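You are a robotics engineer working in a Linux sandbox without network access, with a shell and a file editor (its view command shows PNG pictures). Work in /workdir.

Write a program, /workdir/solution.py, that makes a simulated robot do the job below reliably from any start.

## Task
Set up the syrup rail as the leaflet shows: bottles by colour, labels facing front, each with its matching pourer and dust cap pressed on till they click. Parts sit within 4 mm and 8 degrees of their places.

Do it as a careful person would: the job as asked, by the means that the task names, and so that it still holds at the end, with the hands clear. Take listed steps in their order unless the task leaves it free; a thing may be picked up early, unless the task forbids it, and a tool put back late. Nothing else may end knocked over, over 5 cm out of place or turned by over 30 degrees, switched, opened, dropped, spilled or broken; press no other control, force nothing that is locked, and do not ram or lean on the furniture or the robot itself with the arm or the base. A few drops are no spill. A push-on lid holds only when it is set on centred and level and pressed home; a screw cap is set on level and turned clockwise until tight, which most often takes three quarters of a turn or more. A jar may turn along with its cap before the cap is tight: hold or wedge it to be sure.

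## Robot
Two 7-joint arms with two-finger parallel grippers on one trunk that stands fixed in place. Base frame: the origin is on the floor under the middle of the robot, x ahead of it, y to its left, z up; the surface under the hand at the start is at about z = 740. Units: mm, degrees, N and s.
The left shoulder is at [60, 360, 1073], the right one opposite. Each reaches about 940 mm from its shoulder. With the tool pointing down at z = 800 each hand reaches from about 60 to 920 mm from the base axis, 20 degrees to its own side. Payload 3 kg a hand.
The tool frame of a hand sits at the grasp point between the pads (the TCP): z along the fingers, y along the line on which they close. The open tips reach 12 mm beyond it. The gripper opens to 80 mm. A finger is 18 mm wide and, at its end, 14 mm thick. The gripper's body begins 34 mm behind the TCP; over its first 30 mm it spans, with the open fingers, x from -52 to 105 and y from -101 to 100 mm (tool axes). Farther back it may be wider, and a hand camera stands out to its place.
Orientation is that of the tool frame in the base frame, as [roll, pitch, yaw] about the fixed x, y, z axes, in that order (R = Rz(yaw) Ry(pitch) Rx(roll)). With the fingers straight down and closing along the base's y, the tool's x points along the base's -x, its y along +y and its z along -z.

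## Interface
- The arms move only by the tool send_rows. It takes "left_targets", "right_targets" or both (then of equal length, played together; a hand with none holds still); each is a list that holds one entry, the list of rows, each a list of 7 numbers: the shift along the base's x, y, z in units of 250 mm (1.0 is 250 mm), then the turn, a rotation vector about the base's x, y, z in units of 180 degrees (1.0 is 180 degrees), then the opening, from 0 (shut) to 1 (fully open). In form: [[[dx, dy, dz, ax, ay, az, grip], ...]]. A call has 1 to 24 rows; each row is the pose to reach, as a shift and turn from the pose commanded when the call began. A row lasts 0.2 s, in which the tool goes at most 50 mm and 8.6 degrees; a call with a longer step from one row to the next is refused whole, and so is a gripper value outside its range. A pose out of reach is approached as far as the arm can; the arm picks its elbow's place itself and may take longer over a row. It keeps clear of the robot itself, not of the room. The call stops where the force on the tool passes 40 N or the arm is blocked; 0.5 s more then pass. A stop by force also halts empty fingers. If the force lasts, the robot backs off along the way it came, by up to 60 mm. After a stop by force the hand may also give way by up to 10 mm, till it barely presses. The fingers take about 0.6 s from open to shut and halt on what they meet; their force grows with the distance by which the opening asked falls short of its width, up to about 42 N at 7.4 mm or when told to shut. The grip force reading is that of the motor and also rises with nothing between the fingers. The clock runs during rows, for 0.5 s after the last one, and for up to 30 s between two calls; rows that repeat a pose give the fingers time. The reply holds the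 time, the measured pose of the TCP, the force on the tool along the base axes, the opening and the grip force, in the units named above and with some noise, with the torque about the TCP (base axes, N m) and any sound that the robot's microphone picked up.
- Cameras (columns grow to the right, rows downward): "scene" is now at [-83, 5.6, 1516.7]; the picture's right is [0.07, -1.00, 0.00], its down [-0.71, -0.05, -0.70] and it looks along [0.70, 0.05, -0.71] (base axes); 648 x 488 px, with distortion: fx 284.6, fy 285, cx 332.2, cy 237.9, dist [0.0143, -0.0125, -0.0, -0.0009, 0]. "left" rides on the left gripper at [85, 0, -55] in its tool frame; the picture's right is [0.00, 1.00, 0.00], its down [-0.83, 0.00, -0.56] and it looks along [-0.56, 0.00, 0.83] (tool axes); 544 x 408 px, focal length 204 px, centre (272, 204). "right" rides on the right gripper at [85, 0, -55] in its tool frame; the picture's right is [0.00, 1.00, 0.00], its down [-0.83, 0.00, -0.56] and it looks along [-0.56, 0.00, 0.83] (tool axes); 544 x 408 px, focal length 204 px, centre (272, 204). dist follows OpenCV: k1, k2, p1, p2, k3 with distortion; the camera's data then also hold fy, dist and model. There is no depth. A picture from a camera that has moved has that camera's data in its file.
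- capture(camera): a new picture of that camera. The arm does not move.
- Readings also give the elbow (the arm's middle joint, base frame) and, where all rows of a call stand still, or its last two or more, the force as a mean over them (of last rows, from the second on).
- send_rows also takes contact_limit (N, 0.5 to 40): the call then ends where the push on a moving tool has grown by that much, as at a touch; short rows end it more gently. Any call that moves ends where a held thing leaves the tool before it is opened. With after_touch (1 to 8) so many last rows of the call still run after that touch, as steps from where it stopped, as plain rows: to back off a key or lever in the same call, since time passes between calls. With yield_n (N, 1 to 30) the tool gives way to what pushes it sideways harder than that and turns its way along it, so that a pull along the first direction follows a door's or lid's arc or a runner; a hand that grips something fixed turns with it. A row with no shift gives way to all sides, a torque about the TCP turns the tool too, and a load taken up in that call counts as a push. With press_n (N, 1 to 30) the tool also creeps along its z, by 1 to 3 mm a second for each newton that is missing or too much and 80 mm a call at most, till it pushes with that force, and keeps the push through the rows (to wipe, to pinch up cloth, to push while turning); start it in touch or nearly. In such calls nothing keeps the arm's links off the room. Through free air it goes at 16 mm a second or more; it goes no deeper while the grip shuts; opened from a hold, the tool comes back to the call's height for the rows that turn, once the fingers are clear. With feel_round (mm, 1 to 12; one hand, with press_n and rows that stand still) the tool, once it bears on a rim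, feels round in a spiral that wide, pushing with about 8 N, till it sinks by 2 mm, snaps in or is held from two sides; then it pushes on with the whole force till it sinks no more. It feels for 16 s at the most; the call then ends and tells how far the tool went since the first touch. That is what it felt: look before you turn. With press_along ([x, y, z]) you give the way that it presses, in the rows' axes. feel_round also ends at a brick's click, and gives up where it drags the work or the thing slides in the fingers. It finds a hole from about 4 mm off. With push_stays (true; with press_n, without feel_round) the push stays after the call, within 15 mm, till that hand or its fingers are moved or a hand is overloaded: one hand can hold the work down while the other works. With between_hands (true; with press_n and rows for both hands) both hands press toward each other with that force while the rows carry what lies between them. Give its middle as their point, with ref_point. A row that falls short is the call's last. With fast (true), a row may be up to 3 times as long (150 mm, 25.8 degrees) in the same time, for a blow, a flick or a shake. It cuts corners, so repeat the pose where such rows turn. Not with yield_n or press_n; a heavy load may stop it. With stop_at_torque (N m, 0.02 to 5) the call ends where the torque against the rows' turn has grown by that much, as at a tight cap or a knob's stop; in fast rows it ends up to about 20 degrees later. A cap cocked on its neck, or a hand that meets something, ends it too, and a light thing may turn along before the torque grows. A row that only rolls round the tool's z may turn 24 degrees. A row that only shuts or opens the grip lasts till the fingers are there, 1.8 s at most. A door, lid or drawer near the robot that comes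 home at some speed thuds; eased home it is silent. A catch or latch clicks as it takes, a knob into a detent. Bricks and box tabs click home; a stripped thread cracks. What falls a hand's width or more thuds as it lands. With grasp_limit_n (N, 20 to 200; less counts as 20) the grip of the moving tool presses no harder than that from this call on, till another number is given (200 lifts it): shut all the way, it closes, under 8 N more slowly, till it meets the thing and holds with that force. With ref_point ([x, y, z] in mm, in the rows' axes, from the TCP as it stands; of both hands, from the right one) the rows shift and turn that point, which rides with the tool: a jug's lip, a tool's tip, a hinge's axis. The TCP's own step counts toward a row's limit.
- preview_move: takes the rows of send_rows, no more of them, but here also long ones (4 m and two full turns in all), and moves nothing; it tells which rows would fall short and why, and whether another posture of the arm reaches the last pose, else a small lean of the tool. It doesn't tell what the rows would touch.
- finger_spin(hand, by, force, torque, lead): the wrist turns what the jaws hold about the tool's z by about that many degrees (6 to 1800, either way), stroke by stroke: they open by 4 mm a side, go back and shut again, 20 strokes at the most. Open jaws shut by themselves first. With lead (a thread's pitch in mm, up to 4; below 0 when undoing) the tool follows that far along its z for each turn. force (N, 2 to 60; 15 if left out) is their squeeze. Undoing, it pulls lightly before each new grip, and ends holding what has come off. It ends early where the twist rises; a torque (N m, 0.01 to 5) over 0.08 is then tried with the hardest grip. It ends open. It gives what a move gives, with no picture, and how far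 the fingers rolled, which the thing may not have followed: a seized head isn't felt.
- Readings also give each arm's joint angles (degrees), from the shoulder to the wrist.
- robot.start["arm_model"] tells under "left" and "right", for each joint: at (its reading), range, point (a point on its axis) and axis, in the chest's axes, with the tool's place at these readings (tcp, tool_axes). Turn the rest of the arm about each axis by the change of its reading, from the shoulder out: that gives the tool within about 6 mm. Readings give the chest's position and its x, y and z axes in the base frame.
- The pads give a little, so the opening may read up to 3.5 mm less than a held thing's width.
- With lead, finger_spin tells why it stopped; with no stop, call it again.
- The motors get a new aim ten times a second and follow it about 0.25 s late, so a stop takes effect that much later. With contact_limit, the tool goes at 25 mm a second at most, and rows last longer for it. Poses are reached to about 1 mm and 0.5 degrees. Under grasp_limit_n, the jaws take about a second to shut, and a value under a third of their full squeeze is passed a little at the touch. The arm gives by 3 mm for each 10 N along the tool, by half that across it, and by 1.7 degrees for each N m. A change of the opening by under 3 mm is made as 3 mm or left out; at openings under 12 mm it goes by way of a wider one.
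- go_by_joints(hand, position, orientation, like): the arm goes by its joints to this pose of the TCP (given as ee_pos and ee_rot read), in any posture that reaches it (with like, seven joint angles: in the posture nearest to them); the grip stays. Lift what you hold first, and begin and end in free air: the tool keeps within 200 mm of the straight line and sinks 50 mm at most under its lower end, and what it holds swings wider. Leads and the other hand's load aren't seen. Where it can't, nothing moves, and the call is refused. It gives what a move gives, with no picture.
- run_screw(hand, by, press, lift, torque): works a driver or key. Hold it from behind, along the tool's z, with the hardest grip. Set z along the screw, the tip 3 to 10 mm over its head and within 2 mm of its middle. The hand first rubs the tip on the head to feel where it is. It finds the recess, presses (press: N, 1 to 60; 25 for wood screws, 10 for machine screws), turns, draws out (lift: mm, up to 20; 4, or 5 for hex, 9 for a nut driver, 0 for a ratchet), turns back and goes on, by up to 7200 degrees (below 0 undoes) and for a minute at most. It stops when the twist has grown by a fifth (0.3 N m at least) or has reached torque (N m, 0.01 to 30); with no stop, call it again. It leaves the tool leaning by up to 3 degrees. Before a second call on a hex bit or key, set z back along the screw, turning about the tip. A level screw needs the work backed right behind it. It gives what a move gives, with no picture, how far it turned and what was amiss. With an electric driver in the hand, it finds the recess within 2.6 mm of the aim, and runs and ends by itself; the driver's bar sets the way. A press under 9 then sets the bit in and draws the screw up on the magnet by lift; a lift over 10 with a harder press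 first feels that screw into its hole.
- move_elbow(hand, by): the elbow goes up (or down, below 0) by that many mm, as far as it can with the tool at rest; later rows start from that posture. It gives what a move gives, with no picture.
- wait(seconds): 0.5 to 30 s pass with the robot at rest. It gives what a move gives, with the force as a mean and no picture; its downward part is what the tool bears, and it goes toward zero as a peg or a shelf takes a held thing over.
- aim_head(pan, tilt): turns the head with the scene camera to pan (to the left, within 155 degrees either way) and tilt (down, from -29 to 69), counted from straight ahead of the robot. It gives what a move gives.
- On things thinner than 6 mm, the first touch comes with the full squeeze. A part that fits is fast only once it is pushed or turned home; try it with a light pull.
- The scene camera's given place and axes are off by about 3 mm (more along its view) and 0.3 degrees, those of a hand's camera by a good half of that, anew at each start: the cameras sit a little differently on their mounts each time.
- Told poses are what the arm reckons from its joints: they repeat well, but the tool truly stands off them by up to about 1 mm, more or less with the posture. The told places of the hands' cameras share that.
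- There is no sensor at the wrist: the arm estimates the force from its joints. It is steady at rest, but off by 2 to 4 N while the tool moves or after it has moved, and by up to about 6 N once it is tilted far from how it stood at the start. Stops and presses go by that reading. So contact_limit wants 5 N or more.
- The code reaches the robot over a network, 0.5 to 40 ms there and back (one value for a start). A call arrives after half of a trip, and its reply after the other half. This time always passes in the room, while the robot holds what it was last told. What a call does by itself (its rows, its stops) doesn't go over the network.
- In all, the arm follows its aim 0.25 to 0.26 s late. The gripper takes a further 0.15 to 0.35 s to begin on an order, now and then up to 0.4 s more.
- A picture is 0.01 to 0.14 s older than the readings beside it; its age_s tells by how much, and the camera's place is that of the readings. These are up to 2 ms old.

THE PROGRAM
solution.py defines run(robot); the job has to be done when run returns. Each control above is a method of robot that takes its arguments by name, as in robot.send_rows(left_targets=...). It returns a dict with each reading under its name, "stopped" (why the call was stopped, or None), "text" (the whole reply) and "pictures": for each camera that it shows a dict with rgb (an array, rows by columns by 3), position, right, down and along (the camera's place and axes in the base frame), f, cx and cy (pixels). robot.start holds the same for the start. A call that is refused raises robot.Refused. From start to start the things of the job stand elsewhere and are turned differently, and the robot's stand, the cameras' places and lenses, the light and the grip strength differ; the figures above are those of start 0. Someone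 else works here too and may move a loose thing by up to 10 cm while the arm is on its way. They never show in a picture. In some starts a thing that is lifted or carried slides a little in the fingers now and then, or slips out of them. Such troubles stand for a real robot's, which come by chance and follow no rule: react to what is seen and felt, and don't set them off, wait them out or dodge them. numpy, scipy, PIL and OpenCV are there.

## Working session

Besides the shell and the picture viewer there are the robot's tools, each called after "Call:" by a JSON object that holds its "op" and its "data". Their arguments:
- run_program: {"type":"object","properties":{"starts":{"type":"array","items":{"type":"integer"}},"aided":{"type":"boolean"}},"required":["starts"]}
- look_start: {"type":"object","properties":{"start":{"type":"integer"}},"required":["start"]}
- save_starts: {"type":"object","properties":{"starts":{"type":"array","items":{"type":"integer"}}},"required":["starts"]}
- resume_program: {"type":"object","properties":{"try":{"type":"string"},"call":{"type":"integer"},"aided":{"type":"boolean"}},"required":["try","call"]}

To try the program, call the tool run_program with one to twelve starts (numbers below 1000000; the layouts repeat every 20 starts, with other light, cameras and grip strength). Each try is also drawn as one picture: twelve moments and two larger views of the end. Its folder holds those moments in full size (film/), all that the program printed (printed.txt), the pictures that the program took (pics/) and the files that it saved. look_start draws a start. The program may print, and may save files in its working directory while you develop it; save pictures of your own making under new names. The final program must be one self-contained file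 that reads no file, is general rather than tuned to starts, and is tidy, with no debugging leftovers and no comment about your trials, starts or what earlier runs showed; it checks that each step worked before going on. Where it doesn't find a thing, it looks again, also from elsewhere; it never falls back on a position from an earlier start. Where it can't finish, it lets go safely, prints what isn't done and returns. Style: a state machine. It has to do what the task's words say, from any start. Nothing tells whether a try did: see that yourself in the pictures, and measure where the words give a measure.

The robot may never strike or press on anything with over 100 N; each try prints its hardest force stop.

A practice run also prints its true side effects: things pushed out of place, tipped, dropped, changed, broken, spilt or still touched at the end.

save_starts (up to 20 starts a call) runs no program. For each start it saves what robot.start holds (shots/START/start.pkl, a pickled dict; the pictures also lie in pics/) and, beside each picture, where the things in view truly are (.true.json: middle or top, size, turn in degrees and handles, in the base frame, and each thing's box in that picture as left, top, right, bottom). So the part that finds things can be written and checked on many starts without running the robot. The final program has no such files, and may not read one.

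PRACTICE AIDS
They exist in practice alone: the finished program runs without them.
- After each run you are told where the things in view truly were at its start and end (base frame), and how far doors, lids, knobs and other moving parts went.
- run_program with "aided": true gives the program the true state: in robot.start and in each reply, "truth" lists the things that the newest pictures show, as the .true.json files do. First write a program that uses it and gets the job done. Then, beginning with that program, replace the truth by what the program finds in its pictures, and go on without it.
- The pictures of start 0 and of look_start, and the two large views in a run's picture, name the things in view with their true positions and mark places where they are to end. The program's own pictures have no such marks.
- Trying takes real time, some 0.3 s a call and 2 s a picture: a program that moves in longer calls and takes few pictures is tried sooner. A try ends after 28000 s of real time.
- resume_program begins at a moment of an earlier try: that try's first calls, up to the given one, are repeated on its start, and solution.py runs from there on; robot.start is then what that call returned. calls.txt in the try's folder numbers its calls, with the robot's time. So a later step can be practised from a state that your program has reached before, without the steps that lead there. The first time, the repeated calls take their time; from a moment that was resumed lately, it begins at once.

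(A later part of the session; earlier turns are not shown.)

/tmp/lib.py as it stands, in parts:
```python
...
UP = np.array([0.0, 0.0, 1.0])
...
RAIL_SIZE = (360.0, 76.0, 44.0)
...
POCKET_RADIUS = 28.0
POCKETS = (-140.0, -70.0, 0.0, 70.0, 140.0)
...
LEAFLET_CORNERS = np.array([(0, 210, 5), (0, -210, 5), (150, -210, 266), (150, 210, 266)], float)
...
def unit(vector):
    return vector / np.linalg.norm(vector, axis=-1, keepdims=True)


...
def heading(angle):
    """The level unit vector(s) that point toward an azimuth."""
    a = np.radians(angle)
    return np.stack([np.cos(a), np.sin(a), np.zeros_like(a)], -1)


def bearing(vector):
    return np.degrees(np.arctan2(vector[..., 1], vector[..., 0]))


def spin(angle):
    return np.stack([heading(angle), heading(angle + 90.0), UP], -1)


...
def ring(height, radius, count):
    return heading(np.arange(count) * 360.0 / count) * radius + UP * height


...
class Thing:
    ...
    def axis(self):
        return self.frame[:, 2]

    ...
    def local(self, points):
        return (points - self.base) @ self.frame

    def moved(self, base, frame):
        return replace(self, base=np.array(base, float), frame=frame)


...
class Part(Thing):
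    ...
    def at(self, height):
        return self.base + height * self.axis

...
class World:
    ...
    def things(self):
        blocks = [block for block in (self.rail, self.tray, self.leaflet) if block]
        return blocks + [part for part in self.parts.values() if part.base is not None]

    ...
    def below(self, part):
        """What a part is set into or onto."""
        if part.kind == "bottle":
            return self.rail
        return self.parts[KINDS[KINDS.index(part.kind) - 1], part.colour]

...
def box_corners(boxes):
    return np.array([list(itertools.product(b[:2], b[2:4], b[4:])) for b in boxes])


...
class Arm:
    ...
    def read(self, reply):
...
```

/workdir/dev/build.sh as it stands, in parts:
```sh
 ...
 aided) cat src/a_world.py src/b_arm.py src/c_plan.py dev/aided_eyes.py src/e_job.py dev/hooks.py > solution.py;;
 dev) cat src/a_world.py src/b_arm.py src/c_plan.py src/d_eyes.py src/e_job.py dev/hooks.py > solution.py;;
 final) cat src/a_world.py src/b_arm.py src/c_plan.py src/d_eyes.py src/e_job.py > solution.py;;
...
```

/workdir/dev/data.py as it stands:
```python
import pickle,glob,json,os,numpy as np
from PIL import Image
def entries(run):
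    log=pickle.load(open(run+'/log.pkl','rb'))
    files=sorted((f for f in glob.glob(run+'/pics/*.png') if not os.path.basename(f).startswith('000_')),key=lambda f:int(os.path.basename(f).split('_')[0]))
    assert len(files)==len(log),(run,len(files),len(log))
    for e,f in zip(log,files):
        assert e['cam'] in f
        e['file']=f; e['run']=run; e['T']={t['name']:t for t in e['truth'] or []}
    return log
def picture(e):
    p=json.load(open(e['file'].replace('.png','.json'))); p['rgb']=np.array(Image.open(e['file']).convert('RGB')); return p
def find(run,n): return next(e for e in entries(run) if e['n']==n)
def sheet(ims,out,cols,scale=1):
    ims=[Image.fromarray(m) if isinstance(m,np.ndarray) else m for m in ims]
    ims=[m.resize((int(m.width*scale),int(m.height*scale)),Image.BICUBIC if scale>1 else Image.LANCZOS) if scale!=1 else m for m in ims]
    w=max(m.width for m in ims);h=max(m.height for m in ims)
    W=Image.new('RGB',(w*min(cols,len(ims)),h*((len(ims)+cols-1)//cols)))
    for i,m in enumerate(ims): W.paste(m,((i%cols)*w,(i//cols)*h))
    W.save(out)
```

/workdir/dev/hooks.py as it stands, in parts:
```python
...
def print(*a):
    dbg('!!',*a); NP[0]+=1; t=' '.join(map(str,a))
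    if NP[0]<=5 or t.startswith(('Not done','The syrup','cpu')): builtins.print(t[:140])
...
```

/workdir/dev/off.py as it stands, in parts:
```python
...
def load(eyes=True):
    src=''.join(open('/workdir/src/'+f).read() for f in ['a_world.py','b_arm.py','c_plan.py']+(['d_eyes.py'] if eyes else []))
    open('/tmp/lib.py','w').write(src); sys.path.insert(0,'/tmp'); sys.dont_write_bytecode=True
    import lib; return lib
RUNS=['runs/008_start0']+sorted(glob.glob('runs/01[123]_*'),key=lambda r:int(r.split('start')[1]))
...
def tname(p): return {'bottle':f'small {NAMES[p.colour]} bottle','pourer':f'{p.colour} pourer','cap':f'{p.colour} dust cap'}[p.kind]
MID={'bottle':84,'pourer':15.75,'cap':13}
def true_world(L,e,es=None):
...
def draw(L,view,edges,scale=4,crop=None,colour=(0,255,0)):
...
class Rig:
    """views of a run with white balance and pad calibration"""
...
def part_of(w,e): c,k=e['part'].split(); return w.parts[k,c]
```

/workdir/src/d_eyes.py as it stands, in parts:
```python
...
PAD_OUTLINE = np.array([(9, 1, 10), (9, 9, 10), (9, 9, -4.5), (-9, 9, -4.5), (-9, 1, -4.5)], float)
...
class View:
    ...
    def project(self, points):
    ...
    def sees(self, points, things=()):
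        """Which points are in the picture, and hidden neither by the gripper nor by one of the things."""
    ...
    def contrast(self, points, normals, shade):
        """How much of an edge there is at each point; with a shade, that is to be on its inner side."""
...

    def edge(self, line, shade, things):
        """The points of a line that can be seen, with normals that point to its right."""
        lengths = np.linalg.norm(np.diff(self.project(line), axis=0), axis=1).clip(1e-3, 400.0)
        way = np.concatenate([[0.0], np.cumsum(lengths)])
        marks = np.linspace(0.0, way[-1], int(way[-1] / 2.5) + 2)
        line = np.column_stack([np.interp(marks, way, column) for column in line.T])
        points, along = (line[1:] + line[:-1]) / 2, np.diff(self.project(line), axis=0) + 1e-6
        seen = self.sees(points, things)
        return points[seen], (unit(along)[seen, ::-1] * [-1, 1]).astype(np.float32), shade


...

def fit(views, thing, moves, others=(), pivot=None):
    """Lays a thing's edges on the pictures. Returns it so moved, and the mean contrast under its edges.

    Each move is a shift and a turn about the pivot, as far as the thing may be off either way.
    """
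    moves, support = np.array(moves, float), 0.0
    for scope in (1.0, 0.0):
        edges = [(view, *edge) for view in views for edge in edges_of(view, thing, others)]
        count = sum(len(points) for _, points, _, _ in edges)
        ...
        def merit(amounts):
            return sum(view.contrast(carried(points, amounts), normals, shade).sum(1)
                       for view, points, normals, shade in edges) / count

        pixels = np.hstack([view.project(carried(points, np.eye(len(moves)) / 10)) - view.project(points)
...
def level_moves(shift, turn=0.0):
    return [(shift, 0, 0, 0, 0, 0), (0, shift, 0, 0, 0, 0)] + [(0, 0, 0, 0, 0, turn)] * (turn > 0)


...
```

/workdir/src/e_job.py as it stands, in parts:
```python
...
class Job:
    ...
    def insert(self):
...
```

View /workdir/v/bottle.png

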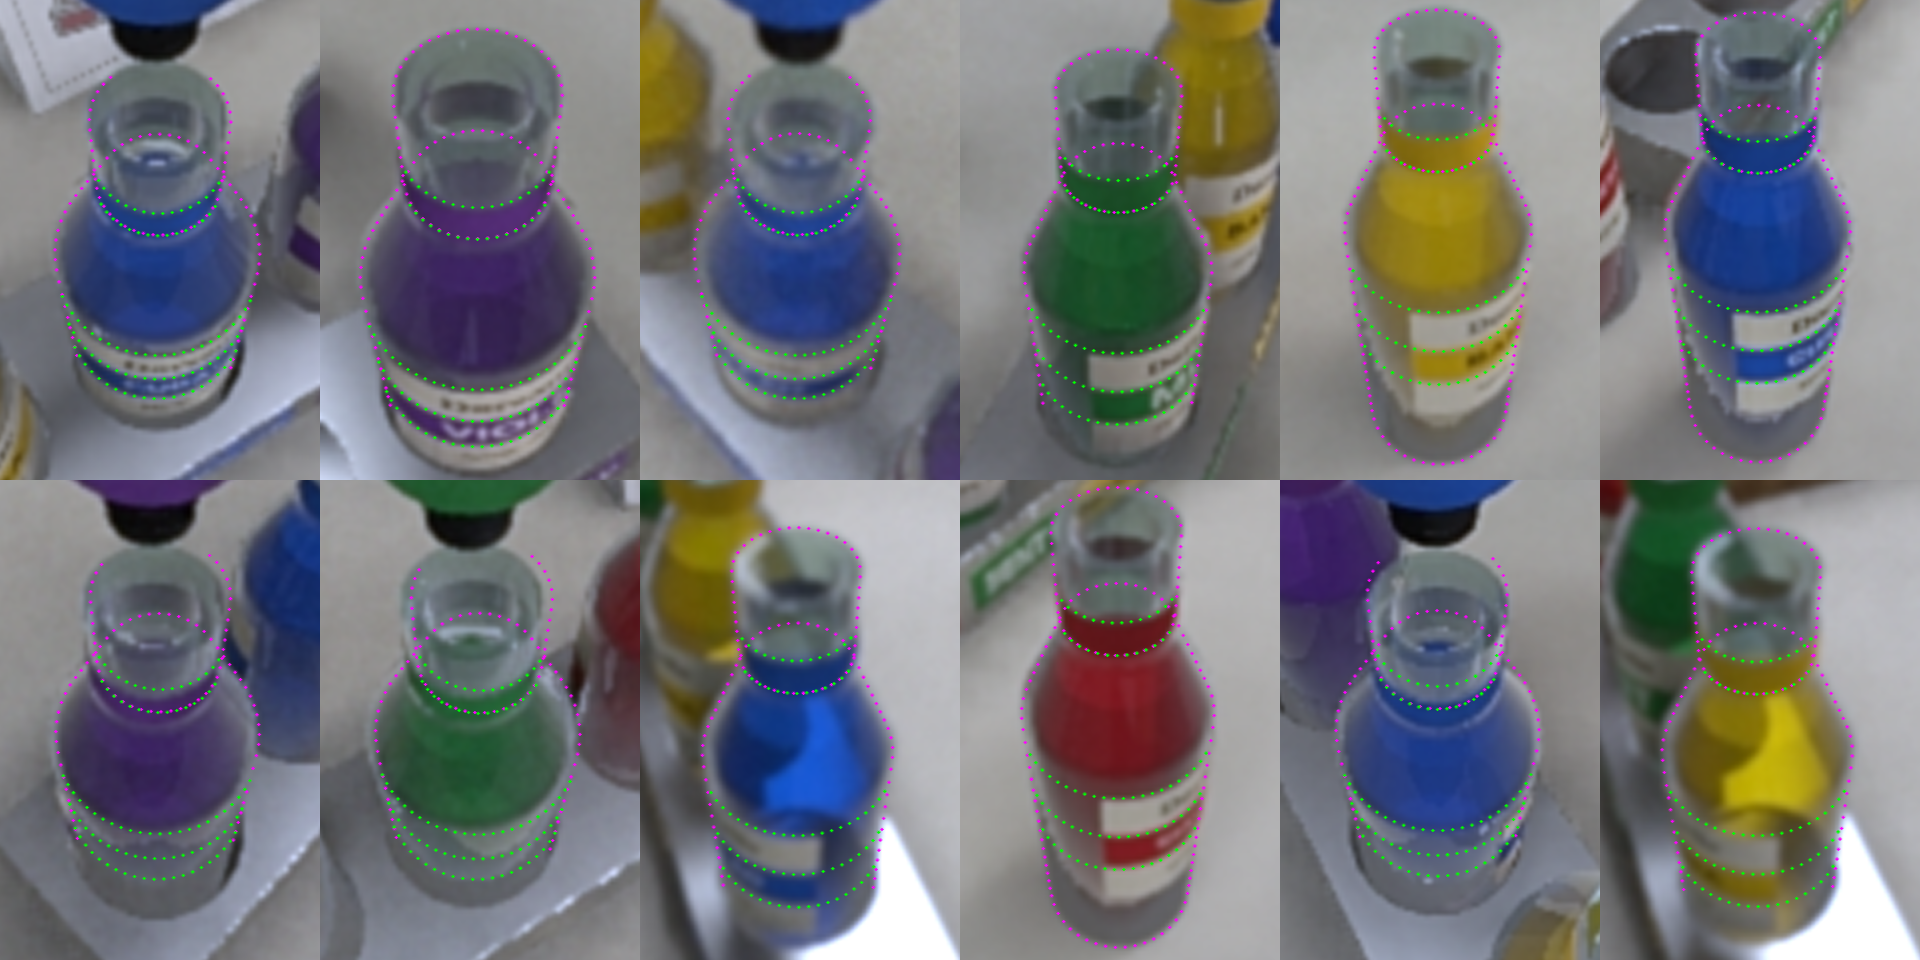

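```bash
cd /workdir; python3 - <<'E'
s=open('src/d_eyes.py').read()
a=s.index('    def edge(self'); b=s.index('def fit(')
s=s[:a]+'''    def edge(self, line, shade, spacing, others):
        """The points of a line that can be seen, with normals that point to its right."""
        lengths = np.linalg.norm(np.diff(self.project(line), axis=0), axis=1).clip(1e-3, 400.0)
        way = np.concatenate([[0.0], np.cumsum(lengths)])
        marks = np.linspace(0.0, way[-1], int(way[-1] / spacing) + 2)
        line = np.column_stack([np.interp(marks, way, column) for column in line.T])
        points, along = (line[1:] + line[:-1]) / 2, np.diff(self.project(line), axis=0) + 1e-6
        seen = self.sees(points, others)
        return points[seen], (unit(along)[seen, ::-1] * [-1, 1]).astype(np.float32), shade


def silhouette(view, part, outline):
    """The outline of a convex turned body, with the body on its left."""
    points = part.points(np.vstack([ring(height, radius, 48) for height, radius in outline]))
    order = cv2.convexHull(view.project(points), clockwise=True, returnPoints=False)[:, 0]
    return points[np.append(order, order[0])]


def near_arc(view, part, height, radius):
    """The side of a ring that faces the camera; what lies above it is on its left."""
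    eye = part.local(view.eye)
    reach = ARC * math.degrees(math.acos(min(radius / np.hypot(*eye[:2]), 0.99)))
    return part.points(heading(bearing(eye) + np.linspace(-reach, reach, 25)) * radius + UP * height)


def lines_of(view, thing):
    """The lines that a thing shows: each with the shade on its left, if any, and the pixels between its samples."""
    if isinstance(thing, Leaflet):
        return [(thing.points(LEAFLET_CORNERS[[0, 1, 2, 3, 0]]), "paper", 4)]
    if isinstance(thing, Block):
        rim = ring(RAIL_SIZE[2], POCKET_RADIUS, 48)[np.arange(49) % 48]
        rims = [rim + [x, 0, 0] for x in POCKETS if thing.size == RAIL_SIZE]
        return [(thing.points(line), None, 3) for line in [box_corners([thing.box])[0, [1, 5, 7, 3, 1]], *rims]]
    if not isinstance(thing, Part):
        return [(thing.points((PAD_OUTLINE + [0, view.gap / 2, 0]) * [1, side, 1])[::-side], "pad", 2)
                for side in (1, -1)]
    colour = thing.colour
    if thing.kind == "cap":
        return [(silhouette(view, thing, CAP), colour, 2)]
    if thing.kind == "pourer":
        return [(silhouette(view, thing, FLANGE), colour, 2), (silhouette(view, thing, TIP), None, W[0]),
                (near_arc(view, thing, *STEM), None, W[1])]
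    return [(silhouette(view, thing, NECK), None, W[2]), (silhouette(view, thing, BODY), None, W[3]),
            (near_arc(view, thing, 154.5, 13.8)[::-1], colour, W[4]), (near_arc(view, thing, 144.3, 13.8), colour, W[5]),
            *((near_arc(view, thing, height, 26.2)[::way], colour, W[6]) for height, way in LABEL_RINGS),
            (near_arc(view, thing, 167.9, 13.5), None, W[7])]


ARC = 0.9
W = [2, 2, 2.5, 2.5, 2.5, 2.5, 2.5, 999]
CAP = ((0.3, 7.8), (22, 7.8), (24.2, 6.3), (25.7, 3))
FLANGE = ((0.3, 14.2), (10.3, 14.2))
TIP = ((50, 2.3),)
STEM = (-18.5, 7)
NECK = ((144, 13.5), (167.7, 13.5))
BODY = ((3, 25.7), (108, 25.7), (140, 13.5))
LABEL_RINGS = ((104.5, 1), (84.5, -1), (65, 1))


def edges_of(view, thing, others):
    if type(thing) is Thing:
        view = copy.copy(view)
        view.gripper = None
    edges = [view.edge(*line, others) for line in lines_of(view, thing)]
    return [edge for edge in edges if len(edge[0])]


'''+s[b:]
open('src/d_eyes.py','w').write(s)
E
cat >> dev/off.py <<'E'
def cropped(v,point,half):
    c=v.project(point[None])[0].astype(int); x0,y0=max(0,c[0]-half[0]),max(0,c[1]-half[1])
    v.rgb=v.rgb[y0:y0+2*half[1],x0:x0+2*half[0]].copy(); v.centre=v.centre-[x0,y0]; v.shades={}; return v
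def dataset(L,want,step=1):
    """(entry, view, true part, others, arm)"""
    out=[]
    for r in RUNS[::step]:
        rig=Rig(L,r)
        for e in rig.es:
            if e['part']=='None' or not e['arm']: continue
            w=true_world(L,e,rig.es); p=want(e,w,part_of(w,e))
            if p is None or tname(p) not in e['T']: continue
            v=cropped(rig.view(e),p.at(110 if p.kind=='bottle' else 15),(70,125) if p.kind=='bottle' else (45,80))
            out.append((e,v,p,[t for t in w.things() if t is not p],rig.arm))
    return out
E
cat > /tmp/a.py <<'E'
import sys,time; sys.path.insert(0,'dev')
from off import *
L=load()
D=dataset(L,lambda e,w,p:p if p.kind=='pourer' and e['arm']['held'] else None,2)
def scan(name,f,vals,sh=None):
    s=[]
    for x in vals:
        o=[]
        for e,v,q,oth,a in D:
            pts,n,_=v.edge(f(v,q,x),sh,1,[])
            if len(pts)>2: o.append(v.contrast(pts,n,sh).mean())
        s.append(np.mean(o))
    print(name,vals[np.argmax(s)],vals[0],vals[-1],np.array(s))
D=[(e,v,L.fit([v],p,L.level_moves(1.5))[0],o,a) for e,v,p,o,a in D]
A=np.arange
for r in(2,2.5,3): scan('tip h r=%g'%r,lambda v,q,x:L.silhouette(v,q,((x,r),)),A(47,53,.5))
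for r in(2,2.5,3): scan('tip dark h r=%g'%r,lambda v,q,x:L.silhouette(v,q,((x,r),)),A(47,53,.5),'pad')
for r in(6,7,8): scan('stem h r=%g'%r,lambda v,q,x:L.near_arc(v,q,x,r),A(-22,-13,1),'pad')
sheet([draw(L,v,L.edges_of(v,q,()),4,(240,500)) for e,v,q,o,a in D[::14][:8]],'v/a.png',8)
E
python3 /tmp/a.py
```

```text
tip h r=2 50.0 47.0 52.5 [0.34 0.35 0.37 0.37 0.35 0.46 0.54 0.38 0.41 0.51 0.3  0.21]
tip h r=2.5 50.0 47.0 52.5 [0.33 0.34 0.36 0.33 0.34 0.49 0.58 0.45 0.36 0.46 0.4  0.17]
tip h r=3 50.0 47.0 52.5 [0.31 0.35 0.37 0.34 0.37 0.47 0.52 0.46 0.32 0.39 0.44 0.19]
tip dark h r=2 50.0 47.0 52.5 [0.05 0.05 0.05 0.07 0.17 0.37 0.48 0.27 0.12 0.08 0.06 0.04]
tip dark h r=2.5 50.0 47.0 52.5 [0.03 0.03 0.04 0.06 0.16 0.4  0.51 0.34 0.14 0.05 0.03 0.04]
tip dark h r=3 50.0 47.0 52.5 [0.03 0.04 0.05 0.07 0.17 0.34 0.41 0.35 0.16 0.05 0.03 0.03]
stem h r=6 -19 -22 -14 [0.1  0.24 0.48 0.55 0.46 0.25 0.09 0.02 0.01]
stem h r=7 -18 -22 -14 [0.01 0.04 0.14 0.36 0.55 0.55 0.4  0.18 0.05]
stem h r=8 -16 -22 -14 [0.   0.   0.01 0.03 0.15 0.42 0.52 0.46 0.28]
```

View /workdir/v/a.png

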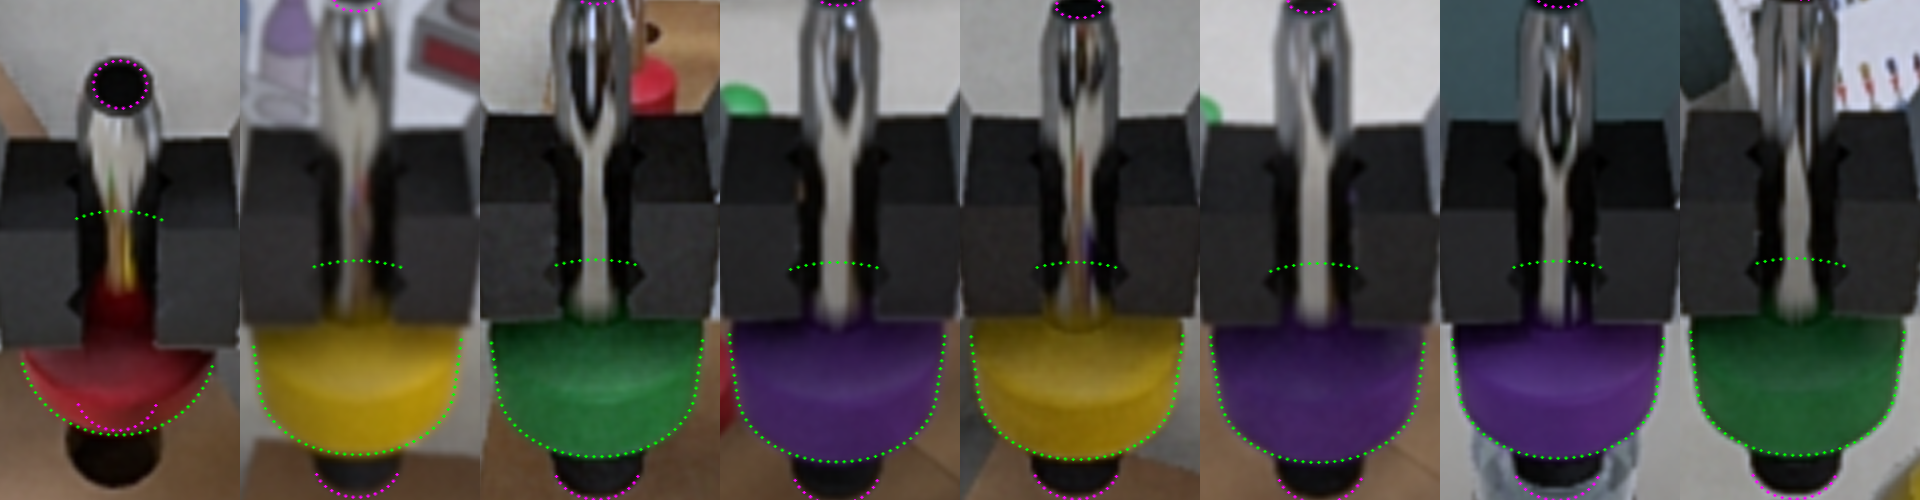

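```bash
cd /workdir; sed -i 's/"pad"/"black"/g; s/silhouette(view, thing, TIP), None/silhouette(view, thing, TIP), "black"/; s/(near_arc(view, thing, \*STEM), None/(near_arc(view, thing, *STEM), "black"/; s/^STEM = .*/STEM = (-18.5, 6.4)/' src/d_eyes.py
cat > /tmp/a.py <<'E'
import sys,time; sys.path.insert(0,'dev')
from off import *
L=load()
def want(e,w,p):
    if e['state']=='carry' and p.kind=='pourer' and np.linalg.norm((p.base-w.below(p).base)[:2])<20: return w.below(p)
    if p.kind=='bottle' and e['state'] in('approach','verify','read_label'): return p
D=dataset(L,want)[int(sys.argv[1])::2]
def ev(W):
    L.W[2:]=W; rng=np.random.default_rng(0); o=[]
    for e,v,p,oth,a in D:
        q,s=L.fit([v],p.moved(p.base+[*rng.uniform(-4,4,2),0],p.frame),L.level_moves(7),[t for t in oth if isinstance(t,L.Block) or np.linalg.norm(t.base-p.base)<250])
        o.append([*(L.spin(L.bearing(p.base-v.eye)).T@(q.base-p.base))[:2],s])
    o=np.array(o); print(W,'med',np.median(o[:,:2],0),'sd',o[:,:2].std(0),'err',np.percentile(np.hypot(*o[:,:2].T),[95,99,100]),'sup',np.percentile(o[:,2],[0,50]))
for W in [[2.5,2.5,2.5,2.5,2.5,999],[2.5,5,1,1,3,999],[2,5,.7,2,5,2],[2,8,1,1,8,2],[1.5,4,1,1,4,1.5],[2,4,.5,.5,4,999]]: ev(W)
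E
python3 /tmp/a.py 0 > /tmp/o0 & python3 /tmp/a.py 1 > /tmp/o1; wait; cat /tmp/o0 /tmp/o1
```

```text
[2.5, 2.5, 2.5, 2.5, 2.5, 999] med [-0.39  0.03] sd [0.78 0.55] err [1.87 2.56 3.8 ] sup [0.21 0.34]
[2.5, 5, 1, 1, 3, 999] med [-0.43  0.02] sd [0.84 0.49] err [1.68 2.26 8.68] sup [0.2  0.33]
[2, 5, 0.7, 2, 5, 2] med [-0.45  0.02] sd [0.66 0.48] err [1.7  2.27 3.05] sup [0.26 0.36]
[2, 8, 1, 1, 8, 2] med [-0.49 -0.01] sd [0.67 0.48] err [1.71 2.36 3.16] sup [0.25 0.36]
[1.5, 4, 1, 1, 4, 1.5] med [-0.44  0.02] sd [0.66 0.48] err [1.66 2.24 2.98] sup [0.25 0.36]
[2, 4, 0.5, 0.5, 4, 999] med [-0.45  0.02] sd [0.84 0.48] err [1.69 2.39 8.71] sup [0.19 0.34]
[2.5, 2.5, 2.5, 2.5, 2.5, 999] med [-0.38  0.04] sd [0.86 0.62] err [2.21 2.71 3.17] sup [0.19 0.34]
[2.5, 5, 1, 1, 3, 999] med [-0.4   0.01] sd [0.71 0.52] err [1.89 2.65 2.83] sup [0.19 0.33]
[2, 5, 0.7, 2, 5, 2] med [-0.43  0.02] sd [0.71 0.52] err [1.91 2.78 3.02] sup [0.26 0.36]
[2, 8, 1, 1, 8, 2] med [-0.45  0.02] sd [0.71 0.5 ] err [1.99 2.71 3.01] sup [0.24 0.35]
[1.5, 4, 1, 1, 4, 1.5] med [-0.41  0.04] sd [0.69 0.51] err [1.82 2.66 2.97] sup [0.25 0.35]
[2, 4, 0.5, 0.5, 4, 999] med [-0.43  0.02] sd [0.7  0.51] err [1.98 2.78 2.94] sup [0.2  0.33]
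```

```bash
cd /workdir; sed -i 's/^PAD_OUTLINE = .*/PAD_OUTLINE = np.array([(9, 1, 9.6), (9, 9, 9.6), (9, 9, -4.9), (-9, 9, -4.9), (-9, 1, -4.9)])/; s/^W = .*/W = [1, 2, 1.5, 4, 1, 1.5, 4, 1.5]/' src/d_eyes.py
cat > dev/ev_hand.py <<'E'
import sys,time; sys.path.insert(0,'dev')
from off import *
L=load(); R={}; ims=[]; n=0
D=dataset(L,lambda e,w,p:p if e['arm']['held'] else None)[int(sys.argv[1])::2]
for e,v,p,oth,a in D:
    x,y,z=a.axes.T; O=np.zeros(3); F=L.spin(L.bearing(y)-90); f=F[:,0]
    prior=p.moved(a.place+a.axes@e['arm']['held'][1],a.axes@e['arm']['held'][2]); t=time.time()
    near,s1=L.fit([v],prior,[(*1.5*f,*O),(*1.0*y,*O)])
    far,s2=max((L.fit([v],prior.moved(near.base-d*L.UP,prior.frame),[(*11*f,*O),(*2.5*L.UP,*O),(*O,*4*y)][:3 if p.kind!='cap' else 2],pivot=a.place) for d in range(-5,26,5)),key=lambda x:x[1])
    mid=MID[p.kind]
    err=lambda q:(F.T@(q.at(mid)-p.at(mid)))
    tilt=np.degrees(far.axis@F[:,0])
    R.setdefault(p.kind,[]).append([*err(prior),*err(near)[:2],*err(far)[[0,2]],tilt,s1,s2,time.time()-t])
    if np.linalg.norm(err(prior))>2.5 or s2>1.2*s1 or np.linalg.norm(err(far))>4:
        n+=1
        if n<14: print(e['run'][5:],e['n'],p,'prior',err(prior).round(1),'far',err(far).round(1),'tilt %.1f/%d s %.2f %.2f'%(tilt,e['T'][tname(p)]['tilt'],s1,s2))
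        ims.append(draw(L,v,L.edges_of(v,far,()),2,(200,460)))
print(n)
for k,a in R.items():
    a=np.array(a); a=a[np.linalg.norm(a[:,:3],axis=1)<2]
    print(k,len(a),'near xy, far xz tilt, s1 s2 t'); a=a[:,3:]; print(' med',np.median(a,0),'sd',a.std(0)); print(' min',a.min(0),'max',a.max(0),'ratio',np.percentile(a[:,6]/a[:,5],[50,95,100]))
sheet(ims[:9],'v/h%s.png'%sys.argv[1],9)
E
python3 dev/ev_hand.py 0 > /tmp/o0 & python3 dev/ev_hand.py 1 > /tmp/o1; wait; cat /tmp/o0 /tmp/o1;  python3 -c "
import sys; sys.path.insert(0,'dev')
from data import *
sheet([Image.open('v/h0.png'),Image.open('v/h1.png')],'v/a.png',1)"
```

```text
008_start0 156 red pourer prior [ 0.8 -0.1 -0.6] far [-4.1 -0.1  9.4] tilt -6.0/0 s 0.38 0.46
008_start0 176 green pourer prior [-0.1  0.3  0.2] far [-2.8  0.4  4.2] tilt -4.1/0 s 0.45 0.48
011_start1 158 green pourer prior [0.8 0.3 0.2] far [-2.2  0.7  4.8] tilt -1.4/0 s 0.34 0.41
011_start1 181 red pourer prior [-0.2  0.3 -0.5] far [-3.7  0.5  3.6] tilt -3.8/0 s 0.40 0.43
011_start2 195 yellow pourer prior [-0.4 -0.1 -0.2] far [-0.4 -0.   1.1] tilt -0.0/0 s 0.31 0.46
011_start2 235 red pourer prior [ 0.3 -0.2 -0.4] far [-0.6 -0.1  1.3] tilt -0.6/0 s 0.31 0.43
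011_start3 193 green pourer prior [0.1 0.2 0.2] far [-2.7  0.3  4.2] tilt -3.7/1 s 0.45 0.47
011_start3 214 yellow pourer prior [-0.2 -0.   0. ] far [-3.4  0.1  4.2] tilt -3.6/0 s 0.47 0.50
011_start3 218 yellow pourer prior [-0.2  0.1 -0.1] far [-3.1  0.2  3.3] tilt -3.4/0 s 0.43 0.45
011_start3 227 yellow pourer prior [0.5 0.1 0.2] far [-2.7  0.3  4.1] tilt -3.2/0 s 0.50 0.52
011_start3 262 blue pourer prior [ 0.4 -0.6  0.5] far [  8.9  -0.1 -39.1] tilt 28.1/0 s 0.16 0.30
011_start5 189 purple pourer prior [-0.5  0.6  0.6] far [-3.5  0.7  8.9] tilt -4.9/1 s 0.33 0.40
011_start6 199 yellow pourer prior [0.4 0.5 0.3] far [-2.5  0.6  3.3] tilt -2.3/0 s 0.41 0.43
32
bottle 125 near xy, far xz tilt, s1 s2 t
 med [-0.43  0.01 -1.1   1.   -0.37  0.37  0.4   0.66] sd [0.66 0.49 0.6  0.63 0.46 0.03 0.03 0.05]
 min [-2.87 -1.12 -2.79 -0.98 -1.86  0.28  0.28  0.49] max [1.14 1.26 0.41 2.54 2.96 0.45 0.49 0.78] ratio [1.06 1.15 1.2 ]
pourer 116 near xy, far xz tilt, s1 s2 t
 med [-0.24 -0.   -1.41  0.9  -0.6   0.49  0.51  0.25] sd [0.67 0.37 1.36 4.23 3.05 0.09 0.07 0.02]
 min [ -2.03  -1.07  -4.6  -39.1   -5.97   0.16   0.22   0.2 ] max [ 2.1   0.89  8.9   9.36 28.11  0.63  0.64  0.33] ratio [1.05 1.22 1.81]
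cap 97 near xy, far xz tilt, s1 s2 t
 med [-0.24 -0.01 -0.41  0.09  0.    0.42  0.43  0.07] sd [0.74 0.41 0.76 0.86 0.15 0.07 0.06 0.01]
 min [-1.99 -0.96 -1.85 -2.51 -0.4   0.25  0.26  0.06] max [1.76 0.85 2.15 2.4  0.5  0.56 0.57 0.08] ratio [1.01 1.07 1.14]
008_start0 159 red pourer prior [-0.3  0.5 -0.5] far [-5.3  0.5 10.2] tilt -6.7/0 s 0.38 0.46
011_start1 32 red bottle prior [-0.7  0.1  3.8] far [3.8 0.4 0.1] tilt -3.3/0 s 0.35 0.41
011_start1 161 green pourer prior [-0.1 -0.2 -0.3] far [-3.   0.   4.9] tilt -2.5/0 s 0.37 0.41
011_start1 184 red pourer prior [-0.3 -0.3  0.8] far [-3.9 -0.1  4.9] tilt -3.8/0 s 0.44 0.46
011_start2 198 yellow pourer prior [-0.9 -0.4  0.1] far [-2.2 -0.5  2.4] tilt -1.6/0 s 0.40 0.52
011_start3 215 yellow pourer prior [-0.2 -0.   0. ] far [-3.4  0.   4.1] tilt -3.5/0 s 0.47 0.51
011_start3 221 yellow pourer prior [-0.1  0.1 -0.4] far [-2.9  0.3  3.5] tilt -3.7/0 s 0.46 0.48
011_start3 259 blue pourer prior [-1.   0.6 -0.6] far [-2.2  0.4  4.8] tilt -1.1/0 s 0.27 0.32
011_start4 197 yellow pourer prior [ 0.   0.9 -0.7] far [-0.5  0.9  0.1] tilt 0.6/0 s 0.39 0.49
011_start5 185 purple pourer prior [ 0.   0.1 -0.3] far [-4.9 -0.1 10.8] tilt -6.3/0 s 0.36 0.46
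012_start7 158 yellow pourer prior [-0.6 -0.3  0.3] far [-3.3 -0.2  4.3] tilt -3.1/0 s 0.45 0.48
012_start7 238 red pourer prior [-0.1  0.4 -0.1] far [-3.9  0.5  5.5] tilt -4.6/0 s 0.38 0.42
012_start10 154 blue pourer prior [ 0.1  0.1 -0.4] far [-0.8  0.   1.5] tilt -0.7/0 s 0.40 0.51
37
bottle 127 near xy, far xz tilt, s1 s2 t
 med [-0.44  0.   -1.2   0.98 -0.36  0.37  0.4   0.65] sd [0.62 0.44 0.92 0.68 0.63 0.04 0.04 0.05]
 min [-3.07 -1.29 -4.52 -1.66 -3.01  0.29  0.31  0.55] max [1.02 1.09 4.08 2.65 3.11 0.47 0.48 0.79] ratio [1.06 1.16 1.2 ]
pourer 112 near xy, far xz tilt, s1 s2 t
 med [-0.31  0.01 -1.25  0.63 -0.45  0.47  0.5   0.25] sd [0.64 0.39 1.61 5.47 2.46 0.07 0.06 0.02]
 min [ -1.86  -1.06  -5.35 -51.73  -6.68   0.22   0.3    0.21] max [ 1.3   0.95 10.65 10.83 18.51  0.64  0.65  0.33] ratio [1.05 1.26 1.43]
cap 99 near xy, far xz tilt, s1 s2 t
 med [-0.32  0.02 -0.34  0.05  0.    0.43  0.44  0.07] sd [0.67 0.41 0.81 0.88 0.13 0.07 0.07 0.01]
 min [-1.48 -1.12 -1.74 -3.64 -0.4   0.17  0.17  0.06] max [1.67 1.19 2.25 1.89 0.4  0.57 0.57 0.09] ratio [1.01 1.07 1.34]
```

View /workdir/v/a.png

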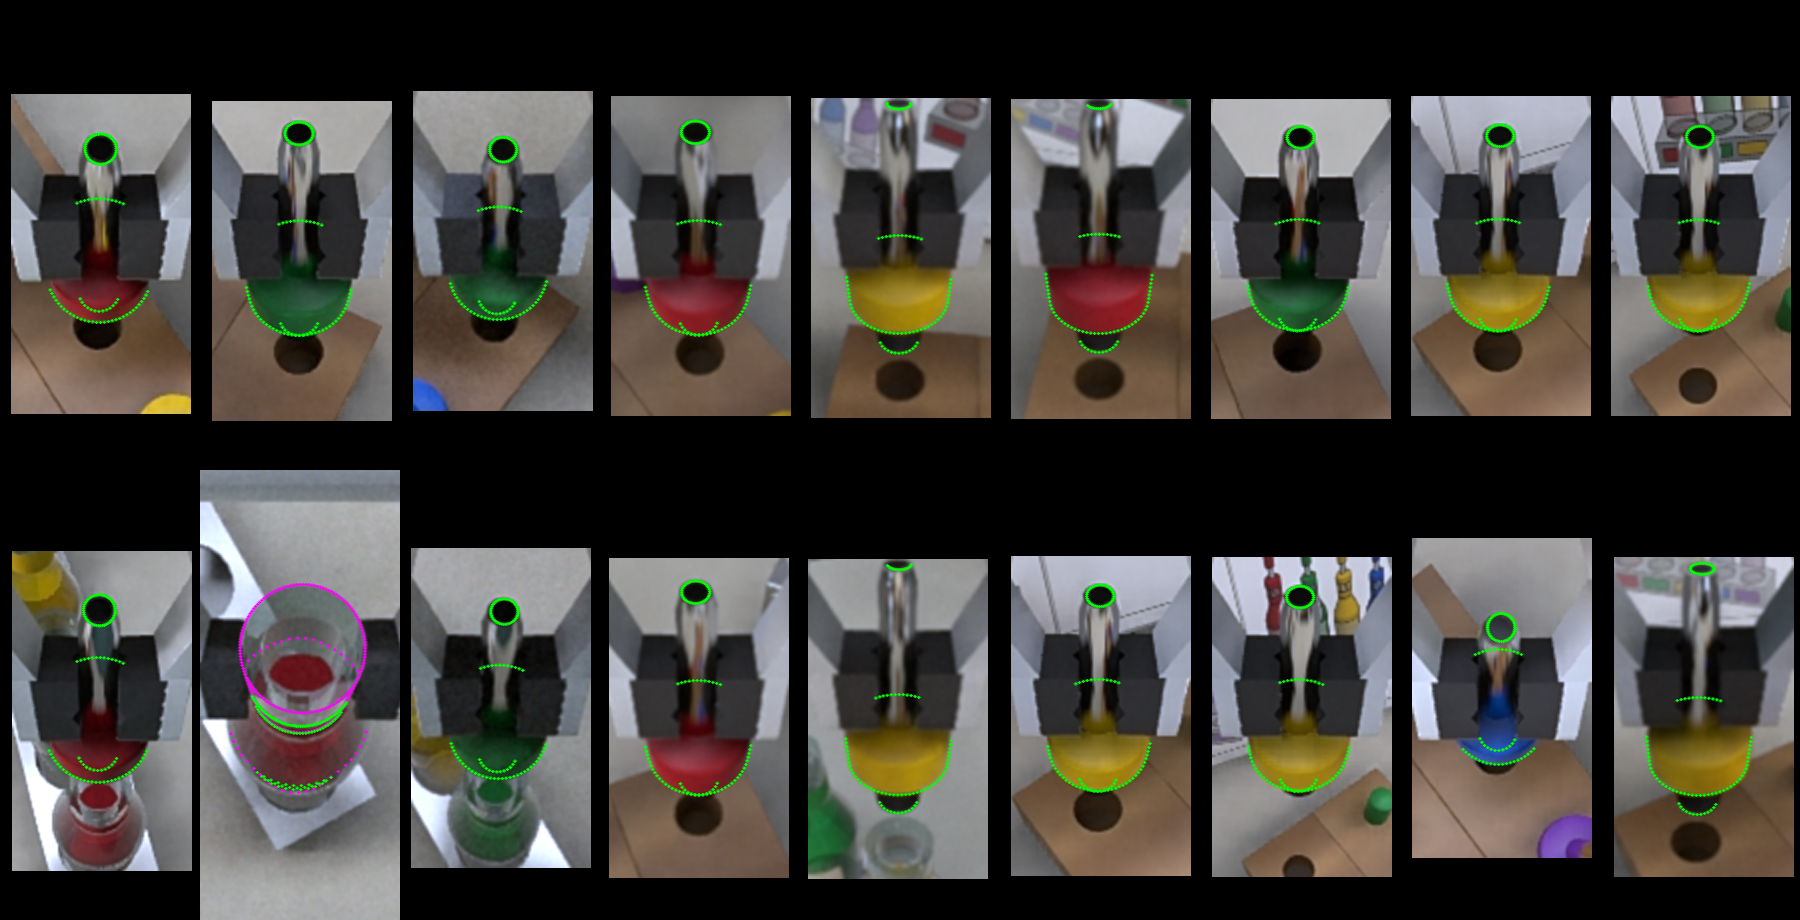

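```bash
cd /workdir; cat > /tmp/a.py <<'E'
import sys,time; sys.path.insert(0,'dev')
from off import *
L=load(); kind=sys.argv[1]
D0=dataset(L,lambda e,w,p:p if p.kind==kind and e['arm']['held'] else None)
D=[]
for e,v,p,o,a in D0:
    prior=p.moved(a.place+a.axes@e['arm']['held'][1],a.axes@e['arm']['held'][2])
    if np.linalg.norm(prior.base-p.base)<2: D.append((e,v,L.fit([v],prior,L.level_moves(1.5))[0],o,a))
def scan(name,f,vals,sh=None):
    s=[]
    for x in vals:
        o=[]
        for e,v,q,oth,a in D:
            pts,n,_=v.edge(f(v,q,x),q.colour if sh=='c' else sh,1.5,[])
            if len(pts)>2: o.append((v.contrast(pts,n,_).mean(),a.axes[2,2]>-0.96))
        o=np.array(o); s.append([o[o[:,1]==k,0].mean() for k in(0,1)])
    s=np.array(s); print(name,'upright %.2f tilted %.2f'%tuple(vals[s.argmax(0)]),s.max(0))
A=np.arange
if kind=='pourer':
    scan('tip r',lambda v,q,x:L.silhouette(v,q,((50,x),)),A(1.8,3.3,.1),'black')
    scan('tip h',lambda v,q,x:L.silhouette(v,q,((x,2.4),)),A(49,51.3,.2),'black')
    scan('fl r',lambda v,q,x:L.silhouette(v,q,((0.3,x),(10.3,x))),A(13.5,15.3,.1),'c')
    scan('fl r top',lambda v,q,x:L.silhouette(v,q,((0.3,14.2),(10.3,x))),A(13.5,15.3,.1),'c')
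    scan('fl r low',lambda v,q,x:L.silhouette(v,q,((0.3,x),(10.3,14.2))),A(13,15.3,.1),'c')
    scan('fl top',lambda v,q,x:L.silhouette(v,q,((0.3,14.2),(x,14.2))),A(8,13,.5),'c')
    scan('fl low',lambda v,q,x:L.silhouette(v,q,((x,14.2),(10.3,14.2))),A(-1,2,.25),'c')
else:
    scan('neck r',lambda v,q,x:L.silhouette(v,q,((144,x),(167.7,x))),A(13,14.6,.1))
    scan('neck top',lambda v,q,x:L.silhouette(v,q,((144,13.6),(x,13.6))),A(166.5,169.5,.2))
    scan('neck low',lambda v,q,x:L.silhouette(v,q,((x,13.6),(168,13.6))),A(142,146,.25))
    scan('lip',lambda v,q,x:L.near_arc(v,q,x,13.5),A(166,170,.2))
    scan('lip r',lambda v,q,x:L.near_arc(v,q,168,x),A(12.5,14.5,.1))
    scan('band top',lambda v,q,x:L.near_arc(v,q,x,13.8)[::-1],A(153,157,.2),'c')
    scan('band low',lambda v,q,x:L.near_arc(v,q,x,13.8),A(142,146,.2),'c')
    scan('band low un',lambda v,q,x:L.near_arc(v,q,x,13.8),A(142,146,.2))
    scan('body r',lambda v,q,x:L.silhouette(v,q,((3,x),(108,x),(140,13.5))),A(25,27,.2))
    scan('body h',lambda v,q,x:L.silhouette(v,q,((3,26),(x,26),(140,13.5))),A(104,118,1))
    scan('body foot',lambda v,q,x:L.silhouette(v,q,((x,26),(110,26),(140,13.5))),A(-2,8,1))
    for h,wy in L.LABEL_RINGS: scan('label %g'%h,lambda v,q,x:L.near_arc(v,q,x,26.2)[::wy],A(h-3,h+3.1,.5),'c')
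E
python3 /tmp/a.py pourer > /tmp/o0 & python3 /tmp/a.py bottle > /tmp/o1; wait; cat /tmp/o0 /tmp/o1
```

```text
tip r upright 2.30 tilted 2.70 [0.52 0.54]
tip h upright 50.20 tilted 50.20 [0.55 0.51]
fl r upright 14.30 tilted 14.50 [0.46 0.3 ]
fl r top upright 14.30 tilted 14.20 [0.45 0.28]
fl r low upright 14.40 tilted 14.50 [0.46 0.3 ]
fl top upright 12.50 tilted 8.50 [0.45 0.28]
fl low upright 0.00 tilted -1.00 [0.46 0.3 ]
neck r upright 13.70 tilted 13.70 [0.45 0.51]
neck top upright 168.30 tilted 167.90 [0.46 0.51]
neck low upright 143.25 tilted 143.50 [0.47 0.52]
lip upright 168.40 tilted 168.20 [0.42 0.36]
lip r upright 13.20 tilted 13.60 [0.4  0.34]
band top upright 154.20 tilted 154.60 [0.44 0.36]
band low upright 143.80 tilted 143.80 [0.27 0.37]
band low un upright 143.60 tilted 143.80 [0.41 0.58]
body r upright 25.80 tilted 26.00 [0.38 0.39]
body h upright 104.00 tilted 109.00 [0.39 0.4 ]
body foot upright 6.00 tilted 5.00 [0.38 0.39]
label 104.5 upright 103.50 tilted 103.50 [0.15 0.11]
label 84.5 upright 85.50 tilted 86.00 [0.28 0.11]
label 65 upright 66.00 tilted 66.50 [0.34 0.11]
```

```bash
cd /workdir; python3 - <<'E'
s=open('src/d_eyes.py').read()
s=s.replace('FLANGE = ((0.3, 14.2), (10.3, 14.2))','FLANGE = ((0, 14.4), (10.5, 14.3))').replace('TIP = ((50, 2.3),)','TIP = ((50.1, 2.5),)')
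s=s.replace('NECK = ((144, 13.5), (167.7, 13.5))','NECK = ((143.7, 13.7), (168, 13.7))').replace('BODY = ((3, 25.7), (108, 25.7), (140, 13.5))','BODY = ((4, 25.9), (108, 25.9), (140, 13.5))')
s=s.replace('144.3, 13.8','143.9, 13.8').replace('167.9, 13.5','168.1, 13.4').replace('((104.5, 1), (84.5, -1), (65, 1))','((104, 1), (85, -1), (65.5, 1))')
s=s.replace('''                       for view, points, normals, shade in edges) / count
''','''                       for view, points, normals, shade in edges) / count * (1 - 0.01 * (amounts ** 2).sum(-1))
''')
open('src/d_eyes.py','w').write(s)
s=open('dev/ev_hand.py').read()
s=s.replace("[:3 if p.kind!='cap' else 2]","[:3 if p.kind=='bottle' and len(sys.argv)>2 else 2]").replace("mid=MID[p.kind]","mid=MID[p.kind]*(p.kind!='bottle')").replace('if n<14','if n<8')
open('dev/ev_hand.py','w').write(s)
E
python3 dev/ev_hand.py 0 > /tmp/o0 & python3 dev/ev_hand.py 1 tilt > /tmp/o1; wait; cat /tmp/o0 /tmp/o1
```

```text
011_start2 195 yellow pourer prior [-0.4 -0.1 -0.2] far [-0.  -0.   1.1] tilt -0.0/0 s 0.35 0.46
011_start2 235 red pourer prior [ 0.3 -0.2 -0.4] far [0.3 0.  0.7] tilt 0.0/0 s 0.34 0.41
012_start3 41 red bottle prior [ 2.2  1.  -1.3] far [ 0.6  1.  -0.7] tilt -0.4/0 s 0.34 0.34
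012_start13 274 red cap prior [ 8.2 -0.2  0.8] far [-0.3 -0.4 -0. ] tilt 0.1/1 s 0.55 0.56
013_start21 33 red bottle prior [ 1.5 -0.4  4.8] far [ 0.4  0.  -0.4] tilt 0.1/0 s 0.29 0.39
013_start23 243 blue pourer prior [ 0.6  0.3 -0.8] far [-1.2  0.1  1.1] tilt -0.0/0 s 0.39 0.51
013_start23 264 purple pourer prior [-0.2  0.8 -0. ] far [0.5 0.7 0.5] tilt 0.1/0 s 0.39 0.47
7
bottle 125 near xy, far xz tilt, s1 s2 t
 med [-0.42 -0.03 -0.66  0.04 -0.    0.4   0.4   0.36] sd [0.74 0.52 0.58 0.55 0.11 0.04 0.04 0.02]
 min [-2.52 -1.09 -2.22 -1.09 -0.5   0.28  0.28  0.32] max [1.19 1.46 0.86 1.49 0.2  0.5  0.51 0.47] ratio [1.01 1.08 1.12]
pourer 116 near xy, far xz tilt, s1 s2 t
 med [-0.05  0.   -0.22  0.01 -0.    0.5   0.51  0.15] sd [0.67 0.38 0.5  0.6  0.13 0.08 0.08 0.01]
 min [-2.09 -1.07 -1.48 -1.46 -0.5   0.17  0.19  0.13] max [1.88 0.88 1.27 1.98 0.4  0.64 0.64 0.19] ratio [1.01 1.14 1.32]
cap 97 near xy, far xz tilt, s1 s2 t
 med [-0.26 -0.01 -0.27  0.06  0.    0.42  0.43  0.07] sd [0.75 0.41 0.77 0.85 0.15 0.07 0.06 0.01]
 min [-1.96 -0.97 -1.76 -2.47 -0.4   0.25  0.26  0.06] max [1.76 0.87 1.98 2.16 0.5  0.56 0.57 0.17] ratio [1.01 1.06 1.14]
011_start1 32 red bottle prior [-0.9  0.3  3.8] far [ 4.2  0.6 -0. ] tilt -1.9/0 s 0.31 0.43
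012_start11 77 blue bottle prior [ 0.6  2.8 21. ] far [-3.1  3.8 -2.7] tilt 3.0/1 s 0.18 0.25
012_start13 97 yellow bottle prior [ 1.1 -0.3  0.3] far [10.  -0.4  0.2] tilt -3.7/0 s 0.36 0.36
013_start14 325 green cap prior [-0.1  0.7 -0.3] far [ 2.1  0.9 -3.5] tilt 0.3/0 s 0.25 0.34
013_start15 197 green pourer prior [-0.5 -0.2  2.7] far [ 0.2 -0.2  0.4] tilt -0.0/0 s 0.48 0.58
013_start17 155 red bottle prior [ 0.6 -0.4 -0.1] far [-6.2 -0.6 -2.2] tilt 2.7/0 s 0.38 0.39
013_start21 30 red bottle prior [ 0.8 -0.7 -0.2] far [ 8.  -0.5 -0.2] tilt -2.8/0 s 0.36 0.38
11
bottle 126 near xy, far xz tilt, s1 s2 t
 med [-0.46 -0.01 -0.52  0.12 -0.1   0.4   0.41  0.69] sd [0.72 0.46 1.52 0.67 0.54 0.04 0.04 0.04]
 min [-3.29 -1.41 -6.22 -2.52 -3.69  0.31  0.32  0.58] max [ 1.62  1.04 10.04  1.78  2.7   0.49  0.5   0.83] ratio [1.01 1.08 1.17]
pourer 112 near xy, far xz tilt, s1 s2 t
 med [-0.13  0.   -0.27 -0.04  0.    0.49  0.5   0.15] sd [0.63 0.4  0.47 0.66 0.13 0.06 0.07 0.01]
 min [-1.74 -1.04 -1.56 -1.66 -0.3   0.24  0.26  0.12] max [1.67 0.75 1.03 2.31 0.4  0.65 0.65 0.18] ratio [1.01 1.11 1.3 ]
cap 99 near xy, far xz tilt, s1 s2 t
 med [-0.35  0.   -0.33  0.06  0.    0.43  0.44  0.08] sd [0.67 0.41 0.82 0.89 0.13 0.07 0.07 0.01]
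 min [-1.48 -1.13 -1.79 -3.52 -0.4   0.17  0.17  0.06] max [1.68 1.18 2.43 1.78 0.4  0.57 0.57 0.09] ratio [1.01 1.07 1.34]
```

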